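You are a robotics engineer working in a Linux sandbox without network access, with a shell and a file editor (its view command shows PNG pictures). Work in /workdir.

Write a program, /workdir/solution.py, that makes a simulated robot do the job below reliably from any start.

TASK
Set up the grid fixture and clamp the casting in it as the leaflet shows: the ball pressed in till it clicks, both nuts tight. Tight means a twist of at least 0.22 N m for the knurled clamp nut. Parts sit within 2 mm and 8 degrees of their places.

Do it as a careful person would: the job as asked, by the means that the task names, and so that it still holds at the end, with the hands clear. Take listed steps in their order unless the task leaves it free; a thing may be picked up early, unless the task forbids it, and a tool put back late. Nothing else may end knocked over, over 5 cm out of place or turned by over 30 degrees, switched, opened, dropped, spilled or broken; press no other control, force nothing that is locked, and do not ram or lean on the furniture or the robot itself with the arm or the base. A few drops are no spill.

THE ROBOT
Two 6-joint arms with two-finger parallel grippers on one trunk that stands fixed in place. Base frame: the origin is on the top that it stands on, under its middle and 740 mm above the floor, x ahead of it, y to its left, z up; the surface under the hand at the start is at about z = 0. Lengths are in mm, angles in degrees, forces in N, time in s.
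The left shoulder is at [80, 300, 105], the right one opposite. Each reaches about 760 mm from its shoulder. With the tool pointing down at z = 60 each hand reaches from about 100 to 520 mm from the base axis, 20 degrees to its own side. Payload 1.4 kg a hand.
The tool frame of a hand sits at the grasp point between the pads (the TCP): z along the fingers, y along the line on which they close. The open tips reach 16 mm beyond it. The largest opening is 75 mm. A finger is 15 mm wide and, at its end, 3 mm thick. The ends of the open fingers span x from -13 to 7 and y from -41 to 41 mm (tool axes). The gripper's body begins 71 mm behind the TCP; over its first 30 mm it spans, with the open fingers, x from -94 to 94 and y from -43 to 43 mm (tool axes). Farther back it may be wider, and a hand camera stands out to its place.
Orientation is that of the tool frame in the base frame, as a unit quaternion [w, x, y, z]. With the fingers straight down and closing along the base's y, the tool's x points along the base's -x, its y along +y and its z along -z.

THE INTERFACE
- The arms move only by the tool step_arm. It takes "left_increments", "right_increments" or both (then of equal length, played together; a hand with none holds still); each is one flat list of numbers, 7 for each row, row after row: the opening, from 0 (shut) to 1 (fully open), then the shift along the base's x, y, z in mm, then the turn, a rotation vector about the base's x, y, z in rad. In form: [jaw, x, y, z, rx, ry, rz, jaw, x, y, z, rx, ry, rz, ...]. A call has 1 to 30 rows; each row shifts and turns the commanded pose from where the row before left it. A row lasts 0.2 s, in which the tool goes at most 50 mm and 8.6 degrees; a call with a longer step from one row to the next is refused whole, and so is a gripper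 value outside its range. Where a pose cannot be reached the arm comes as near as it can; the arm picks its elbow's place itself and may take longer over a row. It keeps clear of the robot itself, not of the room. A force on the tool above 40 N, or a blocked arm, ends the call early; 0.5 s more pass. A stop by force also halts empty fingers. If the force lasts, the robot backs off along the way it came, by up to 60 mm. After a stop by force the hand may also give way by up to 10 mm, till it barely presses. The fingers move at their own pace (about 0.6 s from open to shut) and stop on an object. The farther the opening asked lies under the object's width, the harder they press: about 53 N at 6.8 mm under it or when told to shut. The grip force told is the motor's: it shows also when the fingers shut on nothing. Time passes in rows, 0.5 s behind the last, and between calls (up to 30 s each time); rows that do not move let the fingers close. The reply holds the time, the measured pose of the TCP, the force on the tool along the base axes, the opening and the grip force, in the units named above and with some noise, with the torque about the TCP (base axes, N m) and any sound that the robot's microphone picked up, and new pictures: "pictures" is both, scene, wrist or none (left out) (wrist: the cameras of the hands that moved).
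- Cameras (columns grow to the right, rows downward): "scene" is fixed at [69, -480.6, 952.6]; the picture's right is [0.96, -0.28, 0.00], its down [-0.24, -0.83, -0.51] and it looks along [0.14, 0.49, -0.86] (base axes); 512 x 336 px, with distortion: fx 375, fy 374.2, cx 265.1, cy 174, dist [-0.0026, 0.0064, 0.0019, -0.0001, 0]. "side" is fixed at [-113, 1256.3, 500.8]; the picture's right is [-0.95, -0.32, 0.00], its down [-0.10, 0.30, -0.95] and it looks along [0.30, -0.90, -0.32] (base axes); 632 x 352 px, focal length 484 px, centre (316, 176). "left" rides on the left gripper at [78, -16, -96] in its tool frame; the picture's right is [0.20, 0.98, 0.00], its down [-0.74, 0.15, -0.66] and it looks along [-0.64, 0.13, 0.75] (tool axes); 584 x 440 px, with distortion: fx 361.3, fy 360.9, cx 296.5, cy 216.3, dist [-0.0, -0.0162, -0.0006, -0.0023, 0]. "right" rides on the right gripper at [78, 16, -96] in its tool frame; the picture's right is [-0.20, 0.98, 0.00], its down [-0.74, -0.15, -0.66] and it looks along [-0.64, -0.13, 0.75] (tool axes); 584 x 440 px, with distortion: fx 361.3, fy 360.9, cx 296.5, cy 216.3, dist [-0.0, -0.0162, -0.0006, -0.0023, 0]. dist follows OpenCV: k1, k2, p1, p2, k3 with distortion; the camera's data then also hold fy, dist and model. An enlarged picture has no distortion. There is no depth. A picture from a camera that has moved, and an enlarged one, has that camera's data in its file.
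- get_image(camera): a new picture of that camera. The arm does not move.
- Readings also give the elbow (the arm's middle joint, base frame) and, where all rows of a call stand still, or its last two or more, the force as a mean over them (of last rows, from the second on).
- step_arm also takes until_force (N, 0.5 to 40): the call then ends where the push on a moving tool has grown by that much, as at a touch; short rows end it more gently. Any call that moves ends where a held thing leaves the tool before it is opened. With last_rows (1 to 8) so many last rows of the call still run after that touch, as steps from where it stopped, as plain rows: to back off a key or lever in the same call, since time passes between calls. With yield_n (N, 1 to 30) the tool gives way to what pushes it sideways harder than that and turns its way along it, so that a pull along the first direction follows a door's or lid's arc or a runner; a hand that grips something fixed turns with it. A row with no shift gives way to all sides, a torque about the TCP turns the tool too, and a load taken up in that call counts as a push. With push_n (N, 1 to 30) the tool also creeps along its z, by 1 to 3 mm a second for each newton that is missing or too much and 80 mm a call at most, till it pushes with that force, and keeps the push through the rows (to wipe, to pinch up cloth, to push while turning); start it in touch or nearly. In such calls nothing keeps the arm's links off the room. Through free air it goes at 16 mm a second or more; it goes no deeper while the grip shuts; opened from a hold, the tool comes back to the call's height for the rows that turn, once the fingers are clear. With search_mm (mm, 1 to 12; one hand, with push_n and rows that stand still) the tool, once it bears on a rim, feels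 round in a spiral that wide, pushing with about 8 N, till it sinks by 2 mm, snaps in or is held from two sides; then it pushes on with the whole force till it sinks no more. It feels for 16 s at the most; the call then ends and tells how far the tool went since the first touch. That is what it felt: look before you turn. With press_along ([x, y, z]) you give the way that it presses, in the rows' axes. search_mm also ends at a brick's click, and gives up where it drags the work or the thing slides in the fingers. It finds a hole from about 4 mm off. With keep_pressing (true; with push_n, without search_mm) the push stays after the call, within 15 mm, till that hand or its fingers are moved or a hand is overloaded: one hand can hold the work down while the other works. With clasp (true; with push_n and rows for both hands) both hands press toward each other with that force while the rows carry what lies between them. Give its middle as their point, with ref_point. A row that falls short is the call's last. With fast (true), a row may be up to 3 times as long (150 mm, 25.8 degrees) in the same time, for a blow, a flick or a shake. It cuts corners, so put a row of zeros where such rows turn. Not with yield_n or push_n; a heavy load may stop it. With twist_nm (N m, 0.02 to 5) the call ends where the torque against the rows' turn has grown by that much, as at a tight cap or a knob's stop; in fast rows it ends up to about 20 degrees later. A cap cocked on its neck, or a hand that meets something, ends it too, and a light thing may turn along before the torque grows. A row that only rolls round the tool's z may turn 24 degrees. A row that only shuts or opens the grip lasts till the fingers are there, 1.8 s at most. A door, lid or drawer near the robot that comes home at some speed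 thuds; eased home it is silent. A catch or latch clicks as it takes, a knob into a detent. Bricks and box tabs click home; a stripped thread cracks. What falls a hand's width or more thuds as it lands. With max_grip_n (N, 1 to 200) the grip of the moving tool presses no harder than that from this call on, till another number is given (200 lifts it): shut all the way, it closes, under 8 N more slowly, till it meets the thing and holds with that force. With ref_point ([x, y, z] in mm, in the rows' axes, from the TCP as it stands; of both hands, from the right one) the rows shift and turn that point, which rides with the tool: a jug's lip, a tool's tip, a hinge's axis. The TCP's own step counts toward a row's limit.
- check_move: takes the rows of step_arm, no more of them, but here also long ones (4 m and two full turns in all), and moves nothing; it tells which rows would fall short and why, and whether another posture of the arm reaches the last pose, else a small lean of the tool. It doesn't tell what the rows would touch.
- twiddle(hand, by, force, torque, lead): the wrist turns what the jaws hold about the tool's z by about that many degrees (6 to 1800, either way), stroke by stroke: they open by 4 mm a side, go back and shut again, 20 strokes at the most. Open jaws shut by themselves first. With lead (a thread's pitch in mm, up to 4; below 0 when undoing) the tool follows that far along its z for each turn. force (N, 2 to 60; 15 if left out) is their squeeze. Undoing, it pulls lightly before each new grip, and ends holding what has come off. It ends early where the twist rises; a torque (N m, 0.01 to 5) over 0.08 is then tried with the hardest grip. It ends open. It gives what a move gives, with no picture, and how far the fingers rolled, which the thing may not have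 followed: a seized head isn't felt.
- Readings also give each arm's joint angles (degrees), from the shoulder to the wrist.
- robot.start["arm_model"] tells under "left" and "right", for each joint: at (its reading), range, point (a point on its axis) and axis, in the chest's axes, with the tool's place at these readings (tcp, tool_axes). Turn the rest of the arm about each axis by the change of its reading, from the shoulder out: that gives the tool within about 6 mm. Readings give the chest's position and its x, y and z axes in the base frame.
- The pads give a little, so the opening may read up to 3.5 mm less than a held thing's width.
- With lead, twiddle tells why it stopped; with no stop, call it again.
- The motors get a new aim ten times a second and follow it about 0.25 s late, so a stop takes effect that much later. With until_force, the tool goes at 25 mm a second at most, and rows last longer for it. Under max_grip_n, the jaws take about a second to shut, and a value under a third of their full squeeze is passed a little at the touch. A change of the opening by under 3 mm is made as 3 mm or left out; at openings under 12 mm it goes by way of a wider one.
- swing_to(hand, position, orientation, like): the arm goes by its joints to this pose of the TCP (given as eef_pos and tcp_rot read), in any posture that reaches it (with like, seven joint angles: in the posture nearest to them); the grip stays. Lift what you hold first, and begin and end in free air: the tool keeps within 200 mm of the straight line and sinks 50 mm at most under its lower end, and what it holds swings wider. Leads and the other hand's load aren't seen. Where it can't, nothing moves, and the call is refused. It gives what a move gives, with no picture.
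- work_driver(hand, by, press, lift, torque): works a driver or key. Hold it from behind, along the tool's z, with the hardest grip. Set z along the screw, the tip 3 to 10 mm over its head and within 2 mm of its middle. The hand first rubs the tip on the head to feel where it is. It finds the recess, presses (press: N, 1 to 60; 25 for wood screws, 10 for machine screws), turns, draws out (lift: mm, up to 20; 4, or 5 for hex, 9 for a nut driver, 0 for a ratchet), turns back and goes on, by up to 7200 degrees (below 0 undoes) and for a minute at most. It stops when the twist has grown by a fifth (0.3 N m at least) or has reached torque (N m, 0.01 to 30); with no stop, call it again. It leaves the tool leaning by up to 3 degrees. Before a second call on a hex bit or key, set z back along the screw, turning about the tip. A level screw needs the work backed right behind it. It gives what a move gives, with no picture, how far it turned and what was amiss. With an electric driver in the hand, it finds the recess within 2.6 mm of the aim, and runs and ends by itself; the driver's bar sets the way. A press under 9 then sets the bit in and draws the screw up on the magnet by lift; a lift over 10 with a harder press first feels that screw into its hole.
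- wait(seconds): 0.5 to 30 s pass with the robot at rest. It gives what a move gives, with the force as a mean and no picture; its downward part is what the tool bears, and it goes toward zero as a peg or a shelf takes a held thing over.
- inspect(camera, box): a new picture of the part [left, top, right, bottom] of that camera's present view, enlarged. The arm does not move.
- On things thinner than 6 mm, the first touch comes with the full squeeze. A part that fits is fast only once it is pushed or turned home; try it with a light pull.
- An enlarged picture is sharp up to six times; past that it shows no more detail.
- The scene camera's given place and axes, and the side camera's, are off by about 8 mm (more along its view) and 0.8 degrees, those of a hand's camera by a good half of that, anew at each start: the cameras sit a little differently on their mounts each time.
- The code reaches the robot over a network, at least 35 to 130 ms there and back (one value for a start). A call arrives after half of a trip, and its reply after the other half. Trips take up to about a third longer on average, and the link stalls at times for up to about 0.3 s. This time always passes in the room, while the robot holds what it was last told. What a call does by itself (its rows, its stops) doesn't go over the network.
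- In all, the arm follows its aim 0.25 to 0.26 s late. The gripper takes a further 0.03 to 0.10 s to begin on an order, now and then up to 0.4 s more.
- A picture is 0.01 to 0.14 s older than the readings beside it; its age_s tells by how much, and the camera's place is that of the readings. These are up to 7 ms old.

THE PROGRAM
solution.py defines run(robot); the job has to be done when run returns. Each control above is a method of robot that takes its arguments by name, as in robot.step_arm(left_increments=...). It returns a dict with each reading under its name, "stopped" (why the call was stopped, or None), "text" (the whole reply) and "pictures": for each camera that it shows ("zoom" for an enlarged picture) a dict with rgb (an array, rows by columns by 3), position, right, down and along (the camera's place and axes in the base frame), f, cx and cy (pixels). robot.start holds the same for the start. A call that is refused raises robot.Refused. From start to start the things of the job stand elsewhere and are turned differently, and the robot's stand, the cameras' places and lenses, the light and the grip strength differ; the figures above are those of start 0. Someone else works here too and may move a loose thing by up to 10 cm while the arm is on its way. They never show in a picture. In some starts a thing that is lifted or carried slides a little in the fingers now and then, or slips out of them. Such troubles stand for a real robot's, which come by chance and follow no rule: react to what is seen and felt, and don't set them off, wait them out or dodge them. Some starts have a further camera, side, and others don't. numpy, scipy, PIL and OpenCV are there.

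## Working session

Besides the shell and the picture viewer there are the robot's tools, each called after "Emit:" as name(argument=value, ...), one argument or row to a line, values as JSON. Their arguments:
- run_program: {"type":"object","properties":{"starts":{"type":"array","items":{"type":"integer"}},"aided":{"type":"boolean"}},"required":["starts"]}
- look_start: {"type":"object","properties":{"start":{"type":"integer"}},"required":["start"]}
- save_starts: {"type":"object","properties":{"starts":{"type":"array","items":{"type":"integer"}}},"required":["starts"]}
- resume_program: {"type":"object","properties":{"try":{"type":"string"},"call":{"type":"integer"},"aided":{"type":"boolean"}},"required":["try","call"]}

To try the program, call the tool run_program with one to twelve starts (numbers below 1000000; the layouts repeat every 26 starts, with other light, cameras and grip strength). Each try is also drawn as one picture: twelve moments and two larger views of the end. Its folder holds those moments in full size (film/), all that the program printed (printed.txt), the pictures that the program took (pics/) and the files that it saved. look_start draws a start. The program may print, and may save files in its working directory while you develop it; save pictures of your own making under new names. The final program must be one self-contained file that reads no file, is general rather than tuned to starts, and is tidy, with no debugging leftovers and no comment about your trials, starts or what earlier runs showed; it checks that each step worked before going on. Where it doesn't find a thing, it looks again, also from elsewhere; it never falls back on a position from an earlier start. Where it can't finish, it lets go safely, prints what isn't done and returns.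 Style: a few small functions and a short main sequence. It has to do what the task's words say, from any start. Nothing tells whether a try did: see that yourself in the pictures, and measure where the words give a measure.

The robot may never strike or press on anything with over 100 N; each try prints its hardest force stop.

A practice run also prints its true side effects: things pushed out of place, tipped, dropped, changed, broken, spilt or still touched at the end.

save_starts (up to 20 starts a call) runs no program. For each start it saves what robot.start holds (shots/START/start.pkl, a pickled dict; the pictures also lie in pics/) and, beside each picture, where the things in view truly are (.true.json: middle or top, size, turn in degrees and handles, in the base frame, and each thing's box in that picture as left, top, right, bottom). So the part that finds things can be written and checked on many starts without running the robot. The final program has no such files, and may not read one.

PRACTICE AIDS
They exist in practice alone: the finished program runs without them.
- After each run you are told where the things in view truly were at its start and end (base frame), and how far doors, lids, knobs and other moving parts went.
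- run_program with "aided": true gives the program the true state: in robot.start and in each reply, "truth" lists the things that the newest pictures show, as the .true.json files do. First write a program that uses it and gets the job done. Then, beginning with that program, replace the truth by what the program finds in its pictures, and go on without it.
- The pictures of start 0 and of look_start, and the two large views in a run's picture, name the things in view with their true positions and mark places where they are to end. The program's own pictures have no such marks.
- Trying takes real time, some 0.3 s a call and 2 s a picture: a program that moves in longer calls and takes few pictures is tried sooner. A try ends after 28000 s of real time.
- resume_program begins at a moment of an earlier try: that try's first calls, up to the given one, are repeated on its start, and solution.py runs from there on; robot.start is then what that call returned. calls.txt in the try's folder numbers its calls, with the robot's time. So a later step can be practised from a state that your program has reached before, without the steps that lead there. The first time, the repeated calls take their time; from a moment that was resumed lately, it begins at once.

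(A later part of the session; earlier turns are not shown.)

```bash
cd /workdir; f(){ grep -v "every row is in reach" runs/$1/notes.txt | awk -v a=$2 -v b=$3 '{n=substr($1,2)+0; if($1 ~ /^\[/ && n>=a && n<=b) print}' | cut -c1-${4:-250}; }; echo 27; f 032_start27 452 490 300| head -20; echo 41; f 032_start41 160 195; echo 16; f 032_start16 178 205;  echo 37; f 032_start37 574 600; grep -B2 -A6 -E "seated.* 0\.1[0-9] " runs/032_start16/notes.txt runs/032_start42/notes.txt | grep -v "every row" | cut -c16-200
```

```text
27
[452 0]   plate 0.99 221 [-1.1  -0.47  0.02 -0.19  0.01  0.1 ]
[455 1053]   over [-0.6  -0.32 -0.36 -0.05 -0.07 -0.27]
[456 1058]   down [-0.25 -0.9  11.48  0.05  0.3   0.2 ] [-0.4 -0.7 -1.3]
[457 1062]   home [ 0.46 -1.08 -0.69 -0.17 -0.15 -0.13] [-0.7 -0.5 -2.2]
[460 0]   plate 1.0 296 [-1.2  -0.83  0.11 -0.17  0.12 -0.05]
[461 0]   seated strap clamp 0.91 210 [ 0.04  0.07 -0.99 -0.37 -0.47 -0.05] [0.91 0.91 0.88 0.33]
[462 0]   > check_move None ["right hand would fall short: row 22, 23, 24, 25 (row 22: the arm would meet the robot's body; short by 5.0 mm and 2.0 degrees; another posture of the arm reaches the last pose)"]
[463 0]   > check_move None ["right hand would fall short: row 23, 24, 28, 29, 30 (row 23: the arm would meet the robot's body; short by 4.0 mm and 2.0 degrees; no clear posture reaches the last pose from here; it does with the tool turned by [-13.0, -7.0, -1.0] degrees about the base axes)"]
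[464 0]   > check_move None ["right hand would fall short: row 15, 16, 17, 18, 19, 20, 21, 22, 23, 24, 25, 26, 27, 28, 29, 30 (row 15: the arm would meet the robot's body; short by 6.0 mm and 0.0 degrees; no clear posture reaches the last pose from here; it does with the tool turned by [-13.0, -7.0,
[465 0]   > check_move None ["right hand would fall short: row 14, 15, 16, 17, 18, 19, 20, 21, 22, 23, 24, 25, 26, 27, 28, 29, 30 (row 14: the arm would meet the robot's body; short by 10.0 mm and 0.0 degrees; no clear posture reaches the last pose from here; it does with the tool turned by [-13.0, 
[466 0]   > check_move None ["right hand would fall short: row 13, 14, 15, 16, 17, 18, 19, 20, 21, 22, 23, 24, 25, 26, 27, 28, 29, 30 (row 13: the arm would meet the robot's body; short by 7.0 mm and 0.0 degrees; no clear posture reaches the last pose from here; it does with the tool turned by [-14.
[467 0]   > check_move None ["right hand would fall short: row 21, 22, 23, 24, 25 (row 21: the arm would meet the robot's body; short by 4.0 mm and 2.0 degrees; another posture of the arm reaches the last pose)"]
[468 0]   > check_move None ["right hand would fall short: row 15, 16, 17, 18, 19, 20, 21, 22, 23, 24, 25, 26, 27, 28, 29, 30 (row 15: the arm would meet the robot's body; short by 4.0 mm and 0.0 degrees; no clear posture reaches the last pose from here; it does with the tool turned by [-14.0, -5.0,
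[469 0]   > check_move None ["right hand would fall short: row 13, 14, 15, 16, 17, 18, 19, 20, 21, 22, 23, 24, 25, 26, 27, 28, 29, 30 (row 13: the arm would meet the robot's body; short by 4.0 mm and 0.0 degrees; no clear posture reaches the last pose from here; it does with the tool turned by [-14.
[470 0] leg strap clamp 33.0 right from [ 138.11 -201.04    7.06] 1 tilt 30 to [341.03  59.87  43.  ] 1 tilt 30 span 24
[472 1071]   > step_arm stopped in row 8 (right hand): the arm was blocked (arm near the robot's body); the commanded pose is now the measured one ['stops so far: 1', "stopped in row 8 (right hand): the arm was blocked (arm near the robot's body); the commanded pose is now the measured one"]
[472 1071] TROUBLE the right arm: stopped in row 8 (right hand): the arm was blocked (arm near the robot's body); the commanded pose is now the measured one
[473 0]   > check_move None ["right hand would fall short: row 12, 13, 14, 15, 16, 17, 18, 19, 20, 21, 22, 23, 24, 25, 26, 27, 28, 29, 30 (row 12: the arm would meet the robot's body; short by 6.0 mm and 2.0 degrees; no clear posture reaches the last pose from here; it does with the tool turned by [
[474 0]   > check_move None ["right hand would fall short: row 13, 14, 15, 16, 17, 18, 19, 20, 21, 22, 23, 24, 25, 26, 27, 28, 29, 30 (row 13: the arm would meet the robot's body; short by 7.0 mm and 0.0 degrees; no clear posture reaches the last pose from here; it does with the tool turned by [-14.
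[475 0]   > check_move None ["right hand would fall short: row 12, 13, 14, 15, 16, 17, 18, 19, 20, 21, 22, 23, 24, 25, 26, 27, 28, 29, 30 (row 12: the arm would meet the robot's body; short by 9.0 mm and 3.0 degrees; no clear posture reaches the last pose from here; it does with the tool turned by [
41
[164 0] loose rest pad 0.9 0.87 [-1.35  0.87  2.09  0.02 -0.01  0.  ]
[165 296]   at grip 40 [-0.89 -1.71 -1.58 -0.09  0.21  0.05] [6.1 2.7 0.4]
[172 0]   held 0.47 100 [ -4.17   0.21  -0.78  -0.02 -15.18  -0.  ]
[173 0]   plate 1.0 846 [-0.3  -0.48 -0.27 -0.04 -0.04 -0.11]
[174 0] REFUSED step_arm row 2 steps farther than a row can; nothing moved
[180 0]   held 0.82 225 [ 1.57 -0.05 -0.72 -0.04 14.45  0.07]
[183 331] TROUBLE the left arm refused: row 2 steps farther than a row can; nothing moved
[183 331] leg rest pad 19.0 left from [461.83 452.91  22.89] 1 tilt 10 to [317.42  16.76  22.  ] 1 tilt 10 span 22
[188 0] loose rest pad 0.82 0.88 [ 0.64  0.97 -0.2   0.01 -0.01 -0.  ]
[189 349]   at grip 40 [-0.03 -0.26  3.64  0.25 -0.48 -0.11] [-1.6  0.   0.4]
16
[180 0]   plate 1.0 422 [-0.39  1.08 -0.47 -0.    0.05  0.15]
[181 0]   seated rest pad 0.89 201 [ 0.11 -0.09  0.35 -0.29  0.05 -0.  ] [0.89 0.89 0.9  0.2 ]
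[181 0] leg rest pad 21.0 right from [401.29  53.47  20.68] 1 tilt 15 to [ 466.14 -157.76   22.  ] 1 tilt 15 span 22
[187 0] loose rest pad 0.76 0.9 [-0.04 -0.12  0.84  0.01 -0.01 -0.  ]
[188 358]   at grip 40 [ 0.14  0.25  1.59  0.31 -0.19  0.15] [-0.7 -1.   0.6]
[189 360] TROUBLE the fingers missed the rest pad
[195 0] plate right 0.92 494 [ 0.28 -0.49 -0.75  0.07  0.08 -0.13]
[195 0] leg rest pad 124.0 left from [494.69  48.91   6.56] -1 tilt 45 to [314.53 -78.59  33.  ] 0 tilt 45 span 22
37
[576 0]   plate 1.0 284 [ 0.82  0.71  0.12  0.06 -0.09  0.05]
[577 0]   seated strap clamp 0.9 207 [-0.    0.1  -0.73  0.82  0.34 -0.1 ] [0.9  0.9  0.84 0.35]
[577 0] leg clamp nut 17.0 right from [ 331.62 -506.96   13.09] 1 tilt 0 to [ 344.92 -180.59   62.  ] 1 tilt 0 span 32
[582 0] loose clamp nut 0.86 0.88 [ 0.17  0.49  1.03 -0.   -0.01  0.  ]
[583 1381]   at grip 50 [-0.6   0.09  1.5  -0.19 -0.1   0.03] [-0.3  0.6 -0.2]
[584 1383] TROUBLE the fingers missed the clamp nut
[590 0] leg clamp nut 18.0 right from [ 364.67 -440.48   13.11] 1 tilt 10 to [ 344.92 -180.59   62.  ] 1 tilt 10 span 32
[595 0] loose clamp nut 0.94 0.93 [ 0.89 -0.04  0.84 -0.   -0.01  0.  ]
[596 1412]   at grip 50 [ 0.57  0.39  0.24 -0.13 -0.21  0.02] [-0.6  0.4 -0.5]
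6/notes.txt-[177 332]   home [-0.42 -0.07  0.92  0.14  0.09 -0.32] [-2.3 -2.4 -1.3]
6/notes.txt-[180 0]   plate 1.0 422 [-0.39  1.08 -0.47 -0.    0.05  0.15]
6/notes.txt:[181 0]   seated rest pad 0.89 201 [ 0.11 -0.09  0.35 -0.29  0.05 -0.  ] [0.89 0.89 0.9  0.2 ]
6/notes.txt-[181 0] leg rest pad 21.0 right from [401.29  53.47  20.68] 1 tilt 15 to [ 466.14 -157.76   22.  ] 1 tilt 15 span 22
6/notes.txt-[187 0] loose rest pad 0.76 0.9 [-0.04 -0.12  0.84  0.01 -0.01 -0.  ]
6/notes.txt-[188 358]   at grip 40 [ 0.14  0.25  1.59  0.31 -0.19  0.15] [-0.7 -1.   0.6]
6/notes.txt-[189 360] TROUBLE the fingers missed the rest pad

6/notes.txt-[410 0]   plate 1.0 275 [-0.48  0.3  -0.58  0.02  0.05  0.06]
6/notes.txt:[411 0]   seated tooling ball 0.65 146 [-0.06  0.19  1.61 -0.16  0.   -0.  ] [0.65 0.65 0.67 0.26]
6/notes.txt-[415 940]   press 0.0 [ 1.44  0.52  1.9   0.25 -0.59 -0.08] [-2.6 -0.4  1.2] 6.2
6/notes.txt-[416 942]   press 2.5 [ 1.13  0.34  1.58  0.13 -0.43 -0.07] [-4.1 -1.8  0.9] 6.2
6/notes.txt-[417 943]   press 5.0 [ 1.53  0.28  1.18  0.29 -0.43 -0.19] [ 1.3 -0.4  5.8] 6.2
6/notes.txt-[418 945]   press 7.5 [ 1.58  0.05  1.01  0.37 -0.51 -0.36] [-0.3 -0.8  7.6] 6.4
6/notes.txt-[419 946]   press 10.0 [ 1.56 -0.53  0.68  0.45 -0.44 -0.4 ] [ 2.2  0.5 11. ] 6.4
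6/notes.txt-[420 948]   > step_arm None ['heard: snap']

6/notes.txt-[460 1055]   home [ 0.34  0.72  0.02 -0.14 -0.67 -0.  ] [-2.1 -1.1 -5.7]
6/notes.txt-[463 0]   plate 0.0 0 [0. 0. 0. 0. 0. 0.]
6/notes.txt:[464 0]   seated casting 0.16 9 [ 0.26 -0.56 10.44 -0.38  0.3  -1.76] [0.   0.   0.   0.16]
6/notes.txt-[469 0]   plate 1.0 436 [-0.76  0.14 -0.73 -0.02  0.14 -0.07]
6/notes.txt-[470 0]   seated casting 0.85 386 [-0.31  0.24 -1.65 -0.88 -0.03 -0.17] [0.85 0.85 0.84 0.37]
6/notes.txt-[470 0] leg strap clamp 23.0 right from [ 421.59 -413.67    6.36] 1 tilt 25 to [ 488.14 -178.15   43.  ] 1 tilt 25 span 24
6/notes.txt-[475 0] loose strap clamp 0.93 0.92 [ 0.08  0.25 -0.26 -0.01 -0.03 -0.42]

6/notes.txt-[509 1160]   home [ 0.14  0.2   0.71 -0.05 -0.38  0.3 ] [ 0.  -0.7 -1.8]
6/notes.txt-[512 0]   plate 0.96 254 [-1.5  -0.75  0.6  -0.22  0.22  0.06]
6/notes.txt:[513 0]   seated strap clamp 0.83 166 [ 0.17 -0.43  0.07 -0.15  0.13  0.43] [0.83 0.83 0.36 0.3 ]
6/notes.txt-[513 0] leg clamp nut 18.0 right from [ 496.24 -302.47   13.49] 1 tilt 10 to [356.13 -55.79  62.  ] 1 tilt 10 span 32
6/notes.txt-[519 0] loose clamp nut 0.83 0.86 [ 0.3  -1.21  0.07  0.01  0.01  0.  ]
6/notes.txt-[520 1183]   at grip 50 [-0.92  1.47  0.66  0.12  0.02  0.1 ] [-4.7  0.8 -0.2]

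6/notes.txt-[551 0]   seated clamp nut 0.9 278 [-0.05  0.01  0.03  0.31  0.41 -0.  ] [0.9  0.9  0.9  0.15]
6/notes.txt-[558 0]   plate 1.0 377 [-0.3   1.14 -0.45  0.08 -0.01  0.01]
6/notes.txt:[559 0]   seated clamp nut 0.91 282 [-0.04  0.01 -0.43  0.35  0.46 -0.  ] [0.91 0.91 0.15 0.15]
6/notes.txt-[566 0]   plate 1.0 373 [-0.14  0.8  -0.37  0.11 -0.02 -0.01]
6/notes.txt:[567 0]   seated clamp nut 0.9 276 [-0.04  0.02 -0.92  0.29  0.53 -0.  ] [0.9  0.9  0.13 0.17]
6/notes.txt-[574 0]   plate 1.0 360 [-0.41  0.85 -0.54  0.12  0.03  0.11]
6/notes.txt:[575 0]   seated clamp nut 0.89 276 [-0.06  0.03 -1.46  0.32  0.51 -0.  ] [0.89 0.89 0.15 0.16]
6/notes.txt-[582 0]   plate 1.0 378 [-0.19  1.09 -0.3   0.08 -0.03  0.04]
6/notes.txt:[583 0]   seated clamp nut 0.89 276 [ 0.05 -0.09 -1.85  0.28  0.45 -0.  ] [0.89 0.89 0.14 0.14]
6/notes.txt-[590 0]   plate 1.0 386 [-0.48  1.52 -0.1   0.09 -0.11  0.12]
6/notes.txt:[591 0]   seated clamp nut 0.89 278 [-0.1   0.03 -2.49  0.32  0.5  -0.  ] [0.89 0.89 0.15 0.09]
6/notes.txt-[598 0]   plate 1.0 362 [-0.63  1.16 -0.35  0.11 -0.03  0.13]
6/notes.txt:[599 0]   seated clamp nut 0.89 277 [-0.08  0.03 -2.96  0.25  0.56 -0.01] [0.89 0.9  0.14 0.07]
6/notes.txt-[606 0]   plate 1.0 362 [-0.09  0.83 -0.4   0.07  0.01  0.08]
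6/notes.txt:[607 0]   seated clamp nut 0.91 280 [-0.09  0.06 -3.48  0.35  0.47 -0.  ] [0.91 0.9  0.15 0.08]
6/notes.txt-[614 0]   plate 1.0 364 [-0.16  0.81 -0.49  0.14  0.01 -0.08]
6/notes.txt:[615 0]   seated clamp nut 0.92 288 [-0.11  0.04 -4.    0.32  0.55 -0.01] [0.92 0.93 0.19 0.07]
6/notes.txt-[622 0]   plate 1.0 367 [-0.24  0.69 -0.57  0.11 -0.   -0.07]
6/notes.txt:[623 0]   seated clamp nut 0.93 289 [-0.08  0.03 -4.49  0.33  0.57 -0.01] [0.93 0.93 0.19 0.08]
6/notes.txt-[630 0]   plate 1.0 369 [-0.47  1.23 -0.43  0.07  0.02  0.08]
6/notes.txt:[631 0]   seated clamp nut 0.9 282 [-0.14  0.04 -5.04  0.3   0.54 -0.01] [0.9  0.27 0.18 0.02]
6/notes.txt-[638 0]   plate 1.0 370 [-0.05  0.47 -0.38  0.1   0.01 -0.03]
6/notes.txt:[639 0]   seated clamp nut 0.9 282 [-0.15  0.05 -5.51  0.31  0.57 -0.01] [0.9  0.15 0.19 0.01]
6/notes.txt-[641 1478]     firm 3 0.0 [ 0.08  1.22 -0.63 -0.1   0.55  0.74] 30.8
6/notes.txt-[642 1479]     firm 6 0.11 [-0.22  1.99 -0.78  0.22  0.52  1.  ] 30.8
6/notes.txt-[643 1481]     firm 9 0.08 [-0.33  2.61 -0.48  0.06  0.53  0.95] 30.8
6/notes.txt-[644 1482]     firm 12 0.02 [ 0.69  1.35 -0.37  0.32  0.4   0.7 ] 30.8
6/notes.txt-[645 1484]     firm 15 0.05 [ 1.1   0.91 -0.43  0.28  0.42  0.9 ] 30.8
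6/notes.txt-[646 1485]     firm 18 0.06 [ 1.85 -0.4  -0.37  0.43  0.36  0.66] 30.8

6/notes.txt-[650 1491]     firm 29 0.06 [ 0.53 -0.66 -0.32  0.45 -0.48  0.79] 30.8
6/notes.txt-[654 0]   plate 1.0 366 [ 0.23  0.53 -0.11  0.12 -0.05  0.04]
6/notes.txt:[655 0]   seated clamp nut 0.89 279 [-0.16  0.01 -6.03  0.26  0.61 -0.01] [0.89 0.14 0.18 0.04]
6/notes.txt-[657 1505]     firm 3 0.04 [-0.58  1.4  -0.42 -0.21  0.54  0.44] 30.3
6/notes.txt-[658 1507]     firm 6 0.04 [ 0.08  0.8  -0.38  0.12  0.54  0.55] 30.3
6/notes.txt-[659 1508]     firm 9 0.03 [ 0.15  0.8  -0.25  0.1   0.51  0.63] 30.3
6/notes.txt-[660 1510]     firm 12 -0.01 [ 0.71  0.14 -0.37  0.06  0.74  0.34] 30.3
6/notes.txt-[661 1511]     firm 15 0.08 [ 0.59  0.1  -0.24  0.21  0.84  0.34] 30.3
6/notes.txt-[662 1513]     firm 18 0.05 [ 0.38  0.36 -0.48  0.46  0.53  0.3 ] 30.3

6/notes.txt-[666 1519]     firm 29 0.07 [ 0.44 -0.81 -0.04  0.68 -0.22  0.36] 30.3
6/notes.txt-[670 0]   plate 1.0 374 [-0.61  1.31 -0.15  0.06 -0.01  0.07]
6/notes.txt:[671 0]   seated clamp nut 0.9 250 [ 0.07 -0.09 -6.35  0.23  0.46 -0.01] [0.9  0.14 0.15 0.04]
6/notes.txt-[673 1533]     firm 3 0.07 [ 0.34 -0.76  0.61 -0.32  0.29  0.48] 30.4
6/notes.txt-[674 1534]     firm 6 0.05 [ 0.56 -0.91  0.42 -0.13  0.64  0.81] 30.4
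6/notes.txt-[675 1536]     firm 9 0.1 [ 0.89 -1.38  0.44 -0.14  0.68  0.63] 30.4
6/notes.txt-[676 1538]     firm 12 0.02 [ 0.53 -1.33  0.52  0.09  0.66  0.63] 30.4
6/notes.txt-[677 1539]     firm 15 0.07 [ 0.33 -0.85  0.43  0.19  0.64  0.54] 30.4
6/notes.txt-[678 1541]     firm 18 0.1 [ 0.12 -1.15  0.73  0.52  0.45  0.46] 30.3

6/notes.txt-[682 1547]     firm 29 0.14 [-0.09 -0.64  0.78  0.67  0.02  1.27] 30.3
6/notes.txt-[686 0]   plate 1.0 370 [-0.08  0.76 -0.4   0.17 -0.02 -0.03]
6/notes.txt:[687 0]   seated clamp nut 0.95 266 [ 0.1  -0.16 -6.82  0.11  0.52 -0.01] [0.95 0.13 0.17 0.05]
6/notes.txt-[689 1560]     firm 1 0.14 [-0.09  0.61  0.63 -0.13  0.22  1.61] 30.8
6/notes.txt-[690 1561]     firm 2 0.21 [-0.01  0.69  0.81 -0.27  0.27  1.9 ] 30.8
6/notes.txt-[691 1562]     firm 3 0.23 [ 0.16  0.55  0.61 -0.27  0.31  1.95] 30.8
6/notes.txt-[692 1564]     firm 4 0.28 [ 0.52  0.26  0.63 -0.11  0.31  2.38] 30.8
6/notes.txt-[693 1565]     firm 5 0.31 [ 0.52  0.06  0.71 -0.25  0.31  2.77] 30.8
6/notes.txt-[694 1566]     firm 6 0.38 [ 0.69 -0.01  0.65  0.04  0.27  2.87] 30.8
6/notes.txt-[697 0]   plate 1.0 375 [-0.01  0.3  -0.26  0.04  0.03 -0.03]
6/notes.txt:[698 0]   seated clamp nut 0.92 257 [ 0.18 -0.18 -6.84  0.17  0.52 -0.01] [0.92 0.17 0.17 0.04]
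6/notes.txt-[700 1574]     firm 1 0.38 [-0.61  0.68 -0.8  -0.06  0.07  2.87] 30.9
6/notes.txt-[703 0]   plate 1.0 370 [-0.19  1.16 -0.43  0.11 -0.04  0.11]
6/notes.txt:[704 0]   seated clamp nut 0.92 256 [ 0.09 -0.12 -6.91  0.15  0.57 -0.01] [0.92 0.15 0.17 0.05]
6/notes.txt-[705 1581] leg clamp nut 19.0 right from [ 552.79 -430.58   13.9 ] 1 tilt 20 to [ 488.14 -178.15   62.  ] 1 tilt 20 span 32
6/notes.txt-[711 0] loose clamp nut 0.89 0.84 [ 0.15  0.04  0.44 -0.01 -0.01 -0.  ]
6/notes.txt-[712 1600]   at grip 50 [ 1.2  -0.11  4.37 -0.07 -0.68  0.09] [-1.6  1.7 -0.4]

6/notes.txt-[725 1635]   home [ 0.66 -1.12  1.1  -0.03 -0.48  0.12] [ 0.2 -0.9  0.6]
6/notes.txt-[728 0]   plate 1.0 123 [ 0.36  0.69 -0.33 -0.09 -0.16  0.07]
6/notes.txt:[729 0]   seated clamp nut 0.92 273 [ 0.02 -0.13  0.54  0.18 -0.27  0.  ] [0.92 0.92 0.92 0.23]
6/notes.txt-[729 0] stroke right 26 25.0
6/notes.txt-[733 0]   plate 1.0 171 [-0.12  0.61 -0.4   0.1  -0.04 -0.19]
6/notes.txt:[734 0]   seated clamp nut 0.88 271 [0.06 0.16 0.53 0.42 0.1  0.  ] [0.88 0.88 0.88 0.19]
6/notes.txt-[741 0]   plate 0.87 131 [ 0.39  0.36 -0.41  0.1  -0.12 -0.1 ]
< truncated lines 159-192 >
...82 1980]     firm 9 0.14 [ 1.44  0.37  0.59  0.26 -0.14  1.32] 30.9
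6/notes.txt-[883 1981]     firm 10 0.09 [1.42 0.73 0.55 0.12 0.03 1.19] 30.9
6/notes.txt-[884 1982]     firm 11 0.13 [1.46 0.58 0.67 0.16 0.08 1.46] 30.9
6/notes.txt-[885 1983]     firm 12 0.18 [1.66 0.25 0.77 0.15 0.09 1.51] 30.9

6/notes.txt-[892 1991]     firm 19 0.4 [ 1.02 -0.51  1.55  0.09 -0.53  3.14] 30.9
6/notes.txt-[895 0]   plate 0.92 150 [ 0.38  0.51 -0.37  0.06 -0.12  0.06]
6/notes.txt:[896 0]   seated clamp nut 0.87 241 [-0.09  0.2  -7.06  0.7   0.2   0.  ] [0.87 0.16 0.23 0.16]
6/notes.txt-[898 2002]     firm 1 0.38 [-0.21  0.15 -1.11  0.39  0.05  2.48] 30.8
6/notes.txt-[901 0]   plate 0.92 148 [ 0.49  0.16 -0.28  0.04 -0.05 -0.15]
6/notes.txt:[902 0]   seated clamp nut 0.86 240 [-0.09  0.18 -7.03  0.72  0.17  0.  ] [0.86 0.18 0.25 0.17]

2/notes.txt-[210 407]   home [ 0.91 -0.1   3.13  0.01 -0.46 -0.37] [-2.4 -0.6 -0.2]
2/notes.txt-[213 0]   plate 1.0 456 [-0.58 -1.04 -1.3  -0.1  -0.04  0.14]
2/notes.txt:[214 0]   seated rest pad 0.82 201 [ 0.11 -0.19  0.04 -0.04 -0.06  0.  ] [0.82 0.82 0.85 0.29]
2/notes.txt-[214 0] leg locating pin 19.0 right from [333.08 103.41  21.13] 1 tilt 15 to [421.54 -74.03  22.  ] 1 tilt 15 span 18
2/notes.txt-[220 0] loose locating pin 0.74 0.79 [-0.88 -2.26 -1.19 -0.   -0.02 -0.  ]
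2/notes.txt-[221 430]   at grip 36 [-1.69  1.34  0.7   0.28 -0.24  0.35] [-2.3 -2.7 -1.3]

2/notes.txt-[255 503]   home [0.26 0.6  0.31 0.02 0.26 0.16] [6.4 2.9 1.5]
2/notes.txt-[258 0]   plate 1.0 515 [ 0.36 -0.33 -1.41 -0.05 -0.14 -0.03]
2/notes.txt:[259 0]   seated locating pin 0.73 190 [-0.26 -0.31  0.62 -0.58  0.19  0.  ] [0.73 0.73 0.74 0.24]
2/notes.txt-[259 0] leg heel post 21.0 right from [260.21 178.62  19.56] 1 tilt 20 to [ 511.3 -197.9   22. ] 1 tilt 20 span 18
2/notes.txt-[265 0] loose heel post 0.84 0.88 [ 0.06  0.91  0.89 -0.02  0.   -0.  ]
2/notes.txt-[266 524]   at grip 36 [ 0.05  0.01  0.82 -0.25 -0.13  0.13] [-0.2  0.  -1. ]
2/notes.txt-[268 528]   > step_arm stopped in row 4 (right hand): the held thing left the tool; the commanded pose is now the measured one ['stopped in row 4 (right hand): the held thin

2/notes.txt-[409 880]   home [ 0.69  1.32  0.74  0.02 -0.45  0.26] [-1.   0.3 -5.7]
2/notes.txt-[412 0]   plate 1.0 77 [ 2.21  1.79  1.28 -0.18  0.05  0.11]
2/notes.txt:[413 0]   seated casting 0.13 23 [-0.51  0.14  4.88  1.22 -0.38  1.43] [0.   0.   0.13 0.06]
2/notes.txt-[418 0]   plate 1.0 426 [-1.56  0.14 -1.77  0.07  0.23 -0.02]
2/notes.txt-[419 0]   seated casting 0.85 389 [-0.57 -0.02 -1.77 -0.81 -0.02  0.36] [0.85 0.85 0.85 0.32]
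2/notes.txt-[419 0] leg strap clamp 26.0 right from [ 422.47 -414.96    5.46] 1 tilt 25 to [ 489.28 -177.53   43.  ] 1 tilt 25 span 24
2/notes.txt-[424 0] loose strap clamp 0.94 0.94 [ 1.65  1.97 -0.87 -0.01 -0.01 -0.36]

2/notes.txt-[483 1051]   home [ 0.37  0.39  0.97  0.21 -0.1  -0.19] [3.4 3.2 2.1]
2/notes.txt-[486 0]   plate 1.0 183 [ 0.65 -0.2  -0.44 -0.09 -0.21 -0.04]
2/notes.txt:[487 0]   seated clamp nut 0.85 229 [-0.13 -0.37  0.87 -0.02  0.12 -0.  ] [0.85 0.85 0.83 0.16]
2/notes.txt-[487 0] stroke right 30 15.0
2/notes.txt-[491 0]   plate 1.0 183 [-0.26  1.49 -0.84  0.17 -0.12  0.02]
2/notes.txt:[492 0]   seated clamp nut 0.89 243 [ 0.14 -0.35  0.8  -0.29  0.18 -0.  ] [0.89 0.88 0.89 0.2 ]
2/notes.txt-[500 0]   plate 1.0 329 [-0.25  1.23 -0.62  0.13 -0.23 -0.01]
2/notes.txt:[501 0]   seated clamp nut 0.91 275 [ 0.06 -0.06  0.13  0.18  0.37 -0.  ] [0.91 0.91 0.91 0.19]
2/notes.txt-[508 0]   plate 1.0 347 [-0.77  1.99 -0.69  0.06 -0.23  0.11]
2/notes.txt:[509 0]   seated clamp nut 0.89 270 [-0.02  0.01 -0.43  0.22  0.46 -0.  ] [0.89 0.89 0.13 0.17]
2/notes.txt-[516 0]   plate 1.0 331 [-0.6   1.43 -0.86  0.14 -0.23  0.08]
2/notes.txt:[517 0]   seated clamp nut 0.88 265 [ 0.01  0.03 -0.92  0.23  0.41 -0.  ] [0.88 0.87 0.19 0.18]
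2/notes.txt-[524 0]   plate 1.0 322 [-1.3   2.62 -0.97  0.11 -0.15  0.09]
2/notes.txt:[525 0]   seated clamp nut 0.85 259 [ 0.01 -0.05 -1.4   0.2   0.46 -0.01] [0.85 0.86 0.16 0.17]
2/notes.txt-[532 0]   plate 1.0 326 [-0.79  1.53 -1.04 -0.01 -0.14  0.05]
2/notes.txt:[533 0]   seated clamp nut 0.92 284 [ 0.05 -0.02 -1.92  0.23  0.42 -0.01] [0.92 0.93 0.17 0.17]
2/notes.txt-[540 0]   plate 1.0 318 [-0.71  1.33 -1.09  0.11 -0.15 -0.07]
2/notes.txt:[541 0]   seated clamp nut 0.89 272 [-0.02 -0.   -2.48  0.25  0.44 -0.01] [0.89 0.89 0.18 0.14]
2/notes.txt-[548 0]   plate 1.0 321 [-0.59  1.24 -0.99  0.13 -0.2  -0.05]
2/notes.txt:[549 0]   seated clamp nut 0.9 277 [-0.04  0.01 -2.95  0.29  0.36 -0.01] [0.9  0.9  0.18 0.11]
2/notes.txt-[556 0]   plate 1.0 337 [-0.35  1.16 -0.77  0.04 -0.2  -0.09]
2/notes.txt-[557 0]   seated clamp nut 0.91 281 [-0.08 -0.06 -3.44  0.22  0.51 -0.01] [0.91 0.92 0.22 0.11]
2/notes.txt-[564 0]   plate 1.0 331 [-1.03  1.73 -0.87  0.15 -0.2   0.01]
2/notes.txt:[565 0]   seated clamp nut 0.89 271 [-0.04 -0.02 -3.92  0.17  0.49 -0.01] [0.89 0.89 0.21 0.1 ]
2/notes.txt-[572 0]   plate 1.0 325 [-0.28  1.36 -0.85  0.18 -0.19  0.  ]
2/notes.txt:[573 0]   seated clamp nut 0.89 270 [-0.08 -0.01 -4.48  0.15  0.54 -0.01] [0.89 0.89 0.21 0.09]
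2/notes.txt-[580 0]   plate 1.0 325 [-0.64  1.17 -0.67  0.07 -0.21 -0.06]
2/notes.txt:[581 0]   seated clamp nut 0.92 283 [-0.13 -0.03 -4.99  0.17  0.55 -0.01] [0.92 0.56 0.21 0.1 ]
2/notes.txt-[588 0]   plate 1.0 318 [-0.92  1.77 -0.8   0.12 -0.24  0.1 ]
2/notes.txt:[589 0]   seated clamp nut 0.9 279 [-0.13  0.   -5.5   0.16  0.52 -0.01] [0.9  0.13 0.2  0.05]
2/notes.txt-[591 1310]     firm 3 0.06 [ 0.24 -0.48 -0.13 -0.38  0.71  0.9 ] 31.1
2/notes.txt-[592 1312]     firm 6 0.09 [ 0.53 -0.21 -0.17 -0.43  0.85  0.83] 31.1
2/notes.txt-[593 1314]     firm 9 0.05 [ 0.57 -0.19 -0.16 -0.26  0.74  0.56] 31.1
2/notes.txt-[594 1315]     firm 12 0.05 [ 0.73 -0.39 -0.13  0.07  0.63  0.84] 31.1
2/notes.txt-[595 1317]     firm 15 0.09 [ 1.13 -0.76  0.    0.08  0.71  0.82] 31.1
2/notes.txt-[596 1318]     firm 18 0.12 [ 1.25 -1.07  0.18  0.3   0.5   0.75] 31.1

2/notes.txt-[600 1324]     firm 29 0.05 [-0.12 -1.76  0.    0.46 -0.23  0.85] 31.1
2/notes.txt-[604 0]   plate 1.0 324 [-0.86  1.93 -0.78  0.07 -0.26  0.08]
2/notes.txt:[605 0]   seated clamp nut 0.91 260 [-0.04 -0.07 -5.92  0.06  0.56 -0.01] [0.91 0.17 0.23 0.05]
2/notes.txt-[607 1339]     firm 3 0.02 [ 0.52 -0.87  0.75 -0.05  0.52  0.85] 30.8
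2/notes.txt-[608 1340]     firm 6 0.08 [ 0.49 -0.93  0.75  0.03  0.63  0.68] 30.8
2/notes.txt-[609 1342]     firm 9 0.05 [ 0.44 -0.46  1.   -0.02  0.45  0.7 ] 30.8
2/notes.txt-[610 1343]     firm 12 0.04 [ 0.69 -0.69  1.3   0.18  0.37  0.73] 30.8
2/notes.txt-[611 1345]     firm 15 0.03 [ 0.56 -0.75  1.32  0.26  0.34  0.47] 30.8
2/notes.txt-[612 1346]     firm 18 0.05 [ 0.28 -1.07  1.25  0.37  0.14  0.65] 30.8

2/notes.txt-[616 1353]     firm 29 0.05 [ 0.11 -2.27  0.74  0.26 -0.15  0.94] 30.8
2/notes.txt-[620 0]   plate 1.0 325 [-0.82  1.76 -0.75  0.11 -0.25  0.09]
2/notes.txt:[621 0]   seated clamp nut 0.9 248 [-0.   -0.17 -6.38 -0.05  0.51 -0.01] [0.9  0.17 0.2  0.06]
2/notes.txt-[623 1366]     firm 3 0.04 [ 0.17 -0.76  0.55 -0.18  0.79  0.57] 30.4
2/notes.txt-[624 1368]     firm 6 0.01 [ 0.44 -0.89  0.66 -0.16  0.81  0.55] 30.4
2/notes.txt-[625 1370]     firm 9 0.04 [ 0.38 -0.77  0.73  0.    0.78  0.62] 30.4
2/notes.txt-[626 1371]     firm 12 0.01 [ 0.44 -0.84  0.66  0.01  0.88  0.61] 30.4
2/notes.txt-[627 1373]     firm 15 0.02 [ 0.42 -0.78  0.75 -0.08  1.05  0.46] 30.4
2/notes.txt-[628 1374]     firm 18 0.06 [ 0.43 -0.72  0.6   0.25  0.91  0.54] 30.4

2/notes.txt-[633 1381]     firm 29 0.16 [-0.3  -1.65  0.56  0.7  -0.01  1.26] 30.4
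2/notes.txt-[637 0]   plate 1.0 330 [-0.4   1.28 -0.89  0.08 -0.18  0.06]
2/notes.txt:[638 0]   seated clamp nut 0.91 251 [ 0.18 -0.24 -6.74 -0.06  0.43 -0.01] [0.91 0.16 0.2  0.06]
2/notes.txt-[640 1395]     firm 1 0.18 [-0.36  0.34  1.02 -0.    0.28  1.52] 30.6
2/notes.txt-[641 1396]     firm 2 0.26 [-0.45  0.71  0.84 -0.16  0.3   2.14] 30.6
2/notes.txt-[642 1397]     firm 3 0.23 [-0.04  0.32  0.97 -0.02  0.33  2.32] 30.6
2/notes.txt-[643 1398]     firm 4 0.31 [0.02 0.38 1.02 0.08 0.25 2.53] 30.6
2/notes.txt-[644 1400]     firm 5 0.39 [0.25 0.32 0.93 0.16 0.3  3.07] 30.6
2/notes.txt-[647 0]   plate 1.0 314 [-0.59  1.18 -0.92  0.11 -0.16 -0.05]
2/notes.txt:[648 0]   seated clamp nut 0.93 256 [ 0.23 -0.23 -6.75 -0.    0.52 -0.01] [0.93 0.19 0.17 0.06]
2/notes.txt-[650 1408]     firm 1 0.36 [-0.66  0.4  -1.57 -0.18  0.52  2.85] 30.8
2/notes.txt-[651 1409]     firm 2 0.46 [-0.37  0.33 -1.56 -0.39  0.43  3.45] 31.1
2/notes.txt-[654 0]   plate 1.0 331 [-0.94  2.41 -0.77  0.06 -0.22  0.28]
2/notes.txt:[655 0]   seated clamp nut 0.88 240 [ 0.14 -0.18 -6.85 -0.09  0.59 -0.01] [0.88 0.18 0.18 0.05]
2/notes.txt-[656 1416] leg clamp nut 19.0 right from [ 553.85 -429.21   13.76] 1 tilt 20 to [ 489.28 -177.53   62.  ] 1 tilt 20 span 32
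2/notes.txt-[662 0] loose clamp nut 0.91 0.85 [ 1.53 -2.1  -1.09 -0.01 -0.02 -0.  ]
2/notes.txt-[663 1435]   at grip 50 [-1.91  1.06 -2.33  0.21  0.13 -0.23] [-2.9  0.6 -1.1]

2/notes.txt-[685 0]   seated clamp nut 0.86 259 [ 0.02 -0.01  0.48  0.36  0.08  0.  ] [0.86 0.88 0.88 0.18]
2/notes.txt-[692 0]   plate 0.88 125 [ 0.94  1.24 -1.08  0.17 -0.23 -0.04]
2/notes.txt:[693 0]   seated clamp nut 0.9 294 [-0.12  0.13  0.11  0.62  0.3  -0.  ] [0.9  0.9  0.17 0.22]
2/notes.txt-[699 0]   plate 0.88 117 [ 1.04  1.08 -1.3   0.09 -0.18 -0.09]
2/notes.txt:[700 0]   seated clamp nut 0.88 284 [-0.12  0.24 -0.35  0.66  0.3  -0.  ] [0.88 0.89 0.18 0.21]
2/notes.txt-[706 0]   plate 0.9 115 [ 0.83  0.85 -1.01  0.14 -0.11  0.01]
2/notes.txt-[707 0]   seated clamp nut 0.9 291 [-0.11  0.22 -0.72  0.76  0.27 -0.  ] [0.9  0.9  0.24 0.25]
2/notes.txt-[713 0]   plate 0.9 113 [ 0.93  1.41 -1.16  0.08 -0.17 -0.06]
2/notes.txt:[714 0]   seated clamp nut 0.9 294 [-0.06  0.21 -1.2   0.68  0.26 -0.  ] [0.9  0.9  0.19 0.2 ]
2/notes.txt-[720 0]   plate 0.89 115 [ 1.28  0.59 -1.05  0.19 -0.24 -0.03]
2/notes.txt:[721 0]   seated clamp nut 0.89 288 [-0.1   0.22 -1.63  0.7   0.32 -0.  ] [0.89 0.9  0.16 0.16]
2/notes.txt-[727 0]   plate 0.89 116 [ 0.8   0.93 -0.99  0.11 -0.17  0.03]
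2/notes.txt:[728 0]   seated clamp nut 0.89 290 [-0.1   0.23 -2.04  0.72  0.3  -0.  ] [0.89 0.9  0.19 0.2 ]
2/notes.txt-[734 0]   plate 0.9 113 [ 0.85  1.1  -1.07  0.11 -0.17 -0.05]
2/notes.txt:[735 0]   seated clamp nut 0.87 283 [-0.11  0.35 -2.51  0.79  0.21 -0.  ] [0.87 0.87 0.15 0.17]
2/notes.txt-[741 0]   plate 0.91 124 [ 0.66  1.7  -0.92  0.12 -0.22  0.05]
2/notes.txt:[742 0]   seated clamp nut 0.87 282 [-0.07  0.18 -2.85  0.68  0.26 -0.  ] [0.87 0.88 0.13 0.17]
2/notes.txt-[748 0]   plate 0.88 107 [ 0.93  1.   -1.21  0.1  -0.09 -0.1 ]
2/notes.txt-[749 0]   seated clamp nut 0.89 293 [-0.08  0.2  -3.28  0.71  0.22 -0.  ] [0.89 0.9  0.24 0.21]
2/notes.txt-[755 0]   plate 0.89 111 [ 0.89  1.07 -1.25  0.08 -0.1  -0.07]
2/notes.txt-[756 0]   seated clamp nut 0.87 284 [-0.14  0.28 -3.8   0.72  0.28 -0.  ] [0.87 0.87 0.22 0.2 ]
2/notes.txt-[762 0]   plate 0.87 109 [ 1.12  0.98 -1.05  0.18 -0.19 -0.03]
2/notes.txt:[763 0]   seated clamp nut 0.87 284 [-0.09  0.19 -4.15  0.67  0.32 -0.  ] [0.87 0.17 0.23 0.19]
2/notes.txt-[769 0]   plate 0.88 115 [ 0.61  1.75 -1.16  0.16 -0.09  0.04]
2/notes.txt:[770 0]   seated clamp nut 0.87 282 [-0.04  0.15 -4.49  0.66  0.26 -0.  ] [0.87 0.19 0.26 0.16]
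2/notes.txt-[776 0]   plate 0.88 118 [ 0.53  2.32 -1.07  0.1  -0.12  0.04]
2/notes.txt-[777 0]   seated clamp nut 0.87 284 [-0.15  0.22 -5.09  0.72  0.35 -0.  ] [0.87 0.2  0.25 0.13]
2/notes.txt-[783 0]   plate 0.89 109 [ 0.83  1.19 -1.34  0.11 -0.11 -0.03]
2/notes.txt:[784 0]   seated clamp nut 0.87 282 [-0.17  0.32 -5.58  0.72  0.33 -0.  ] [0.87 0.18 0.23 0.14]
2/notes.txt-[786 1737]     firm 3 0.01 [-0.54  0.5  -0.11  0.53  0.42  1.19] 30.6
2/notes.txt-[787 1739]     firm 6 0.04 [-0.25  0.14 -0.16  0.51  0.43  1.07] 30.6
2/notes.txt-[788 1740]     firm 9 0.02 [ 0.17 -0.2   0.17  0.58  0.36  0.83] 30.6
2/notes.txt-[789 1742]     firm 12 0.04 [-0.25 -0.69  0.27  0.6   0.31  0.92] 30.6
2/notes.txt-[790 1743]     firm 15 0.07 [-0.28 -1.22  0.68  0.69 -0.09  1.07] 30.6
2/notes.txt-[791 1745]     firm 18 0.08 [-0.45 -1.1   0.41  0.57 -0.31  0.9 ] 30.6

2/notes.txt-[794 1749]     firm 25 0.02 [-0.81 -1.53  0.44  0.85 -0.11  0.54] 30.4
2/notes.txt-[798 0]   plate 0.87 105 [ 0.75  1.01 -1.45 -0.03 -0.19 -0.07]
2/notes.txt:[799 0]   seated clamp nut 0.87 250 [-0.15  0.27 -5.94  0.73  0.32 -0.  ] [0.87 0.19 0.2  0.14]
2/notes.txt-[801 1762]     firm 3 0.08 [ 0.5  -0.19  0.91  0.66  0.5   1.18] 30.6
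2/notes.txt-[802 1764]     firm 6 0.07 [0.39 0.4  1.21 0.72 0.42 0.98] 30.6
2/notes.txt-[803 1765]     firm 9 0.08 [ 1.02 -0.23  1.04  0.6   0.53  1.21] 30.6
2/notes.txt-[804 1767]     firm 12 0.06 [ 1.17 -0.51  1.01  0.57  0.51  1.04] 30.6
2/notes.txt-[805 1768]     firm 15 0.08 [ 1.1  -0.83  1.89  0.67  0.08  0.84] 30.6
2/notes.txt-[806 1770]     firm 18 0.11 [ 0.4  -1.42  1.72  0.63 -0.45  1.15] 30.6

2/notes.txt-[809 1774]     firm 25 0.03 [-0.28 -1.92  1.47  0.58  0.02  0.71] 30.6
2/notes.txt-[813 0]   plate 0.89 113 [ 0.74  1.36 -1.02  0.09 -0.08  0.01]
2/notes.txt:[814 0]   seated clamp nut 0.86 238 [-0.09  0.16 -6.29  0.7   0.27 -0.  ] [0.86 0.21 0.21 0.12]
2/notes.txt-[816 1788]     firm 3 0.04 [-0.25  0.55  0.01  0.5   0.21  1.22] 30.8
2/notes.txt-[817 1789]     firm 6 0.04 [0.3  0.36 0.19 0.34 0.32 1.  ] 30.8
2/notes.txt-[818 1791]     firm 9 0.09 [0.5  0.19 0.13 0.47 0.31 0.89] 30.8
2/notes.txt-[819 1792]     firm 12 0.06 [ 0.82 -0.55  0.33  0.35  0.25  1.06] 30.8
2/notes.txt-[820 1794]     firm 15 0.08 [-0.06 -0.76  0.25  0.39 -0.11  0.97] 30.8
2/notes.txt-[821 1795]     firm 18 0.02 [-0.04 -1.23  0.36  0.38 -0.2   0.81] 30.8

2/notes.txt-[824 1800]     firm 25 0.04 [-0.47 -2.14  0.32  0.55  0.04  1.04] 30.6
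2/notes.txt-[828 0]   plate 0.88 108 [ 1.11  0.83 -1.18  0.14 -0.1  -0.11]
2/notes.txt:[829 0]   seated clamp nut 0.87 242 [-0.1   0.17 -6.69  0.69  0.29 -0.  ] [0.87 0.2  0.18 0.12]
2/notes.txt-[831 1813]     firm 3 0.08 [-0.57  1.29  0.51  0.11  0.46  1.14] 30.8
2/notes.txt-[832 1814]     firm 6 0.08 [0.02 1.19 0.32 0.19 0.53 1.19] 30.8
2/notes.txt-[833 1816]     firm 9 0.07 [-0.09  0.88  0.3   0.18  0.5   1.27] 30.8
2/notes.txt-[834 1818]     firm 12 0.1 [0.07 0.09 0.51 0.17 0.61 1.45] 30.8
2/notes.txt-[835 1819]     firm 15 0.11 [0.09 0.08 0.84 0.31 0.25 1.59] 30.8
2/notes.txt-[836 1821]     firm 18 0.28 [-0.61 -0.39  0.94  0.13 -0.02  2.23] 30.8

2/notes.txt-[840 1826]     firm 22 0.5 [ 1.12 -1.8   0.64 -0.13  0.03  2.72] 30.1
2/notes.txt-[843 0]   plate 0.87 109 [ 0.52  1.5  -1.16  0.11 -0.16  0.14]
2/notes.txt:[844 0]   seated clamp nut 0.89 248 [-0.12  0.16 -7.05  0.67  0.21 -0.  ] [0.89 0.2  0.18 0.14]
2/notes.txt-[846 1837]     firm 1 0.44 [ 0.1   0.37 -0.11  0.29  0.18  2.62] 30.8
2/notes.txt-[849 0]   plate 0.9 116 [ 0.87  1.34 -1.21  0.07 -0.15 -0.09]
2/notes.txt:[850 0]   seated clamp nut 0.87 242 [-0.08  0.15 -6.98  0.7   0.12 -0.  ] [0.87 0.21 0.2  0.19]
```

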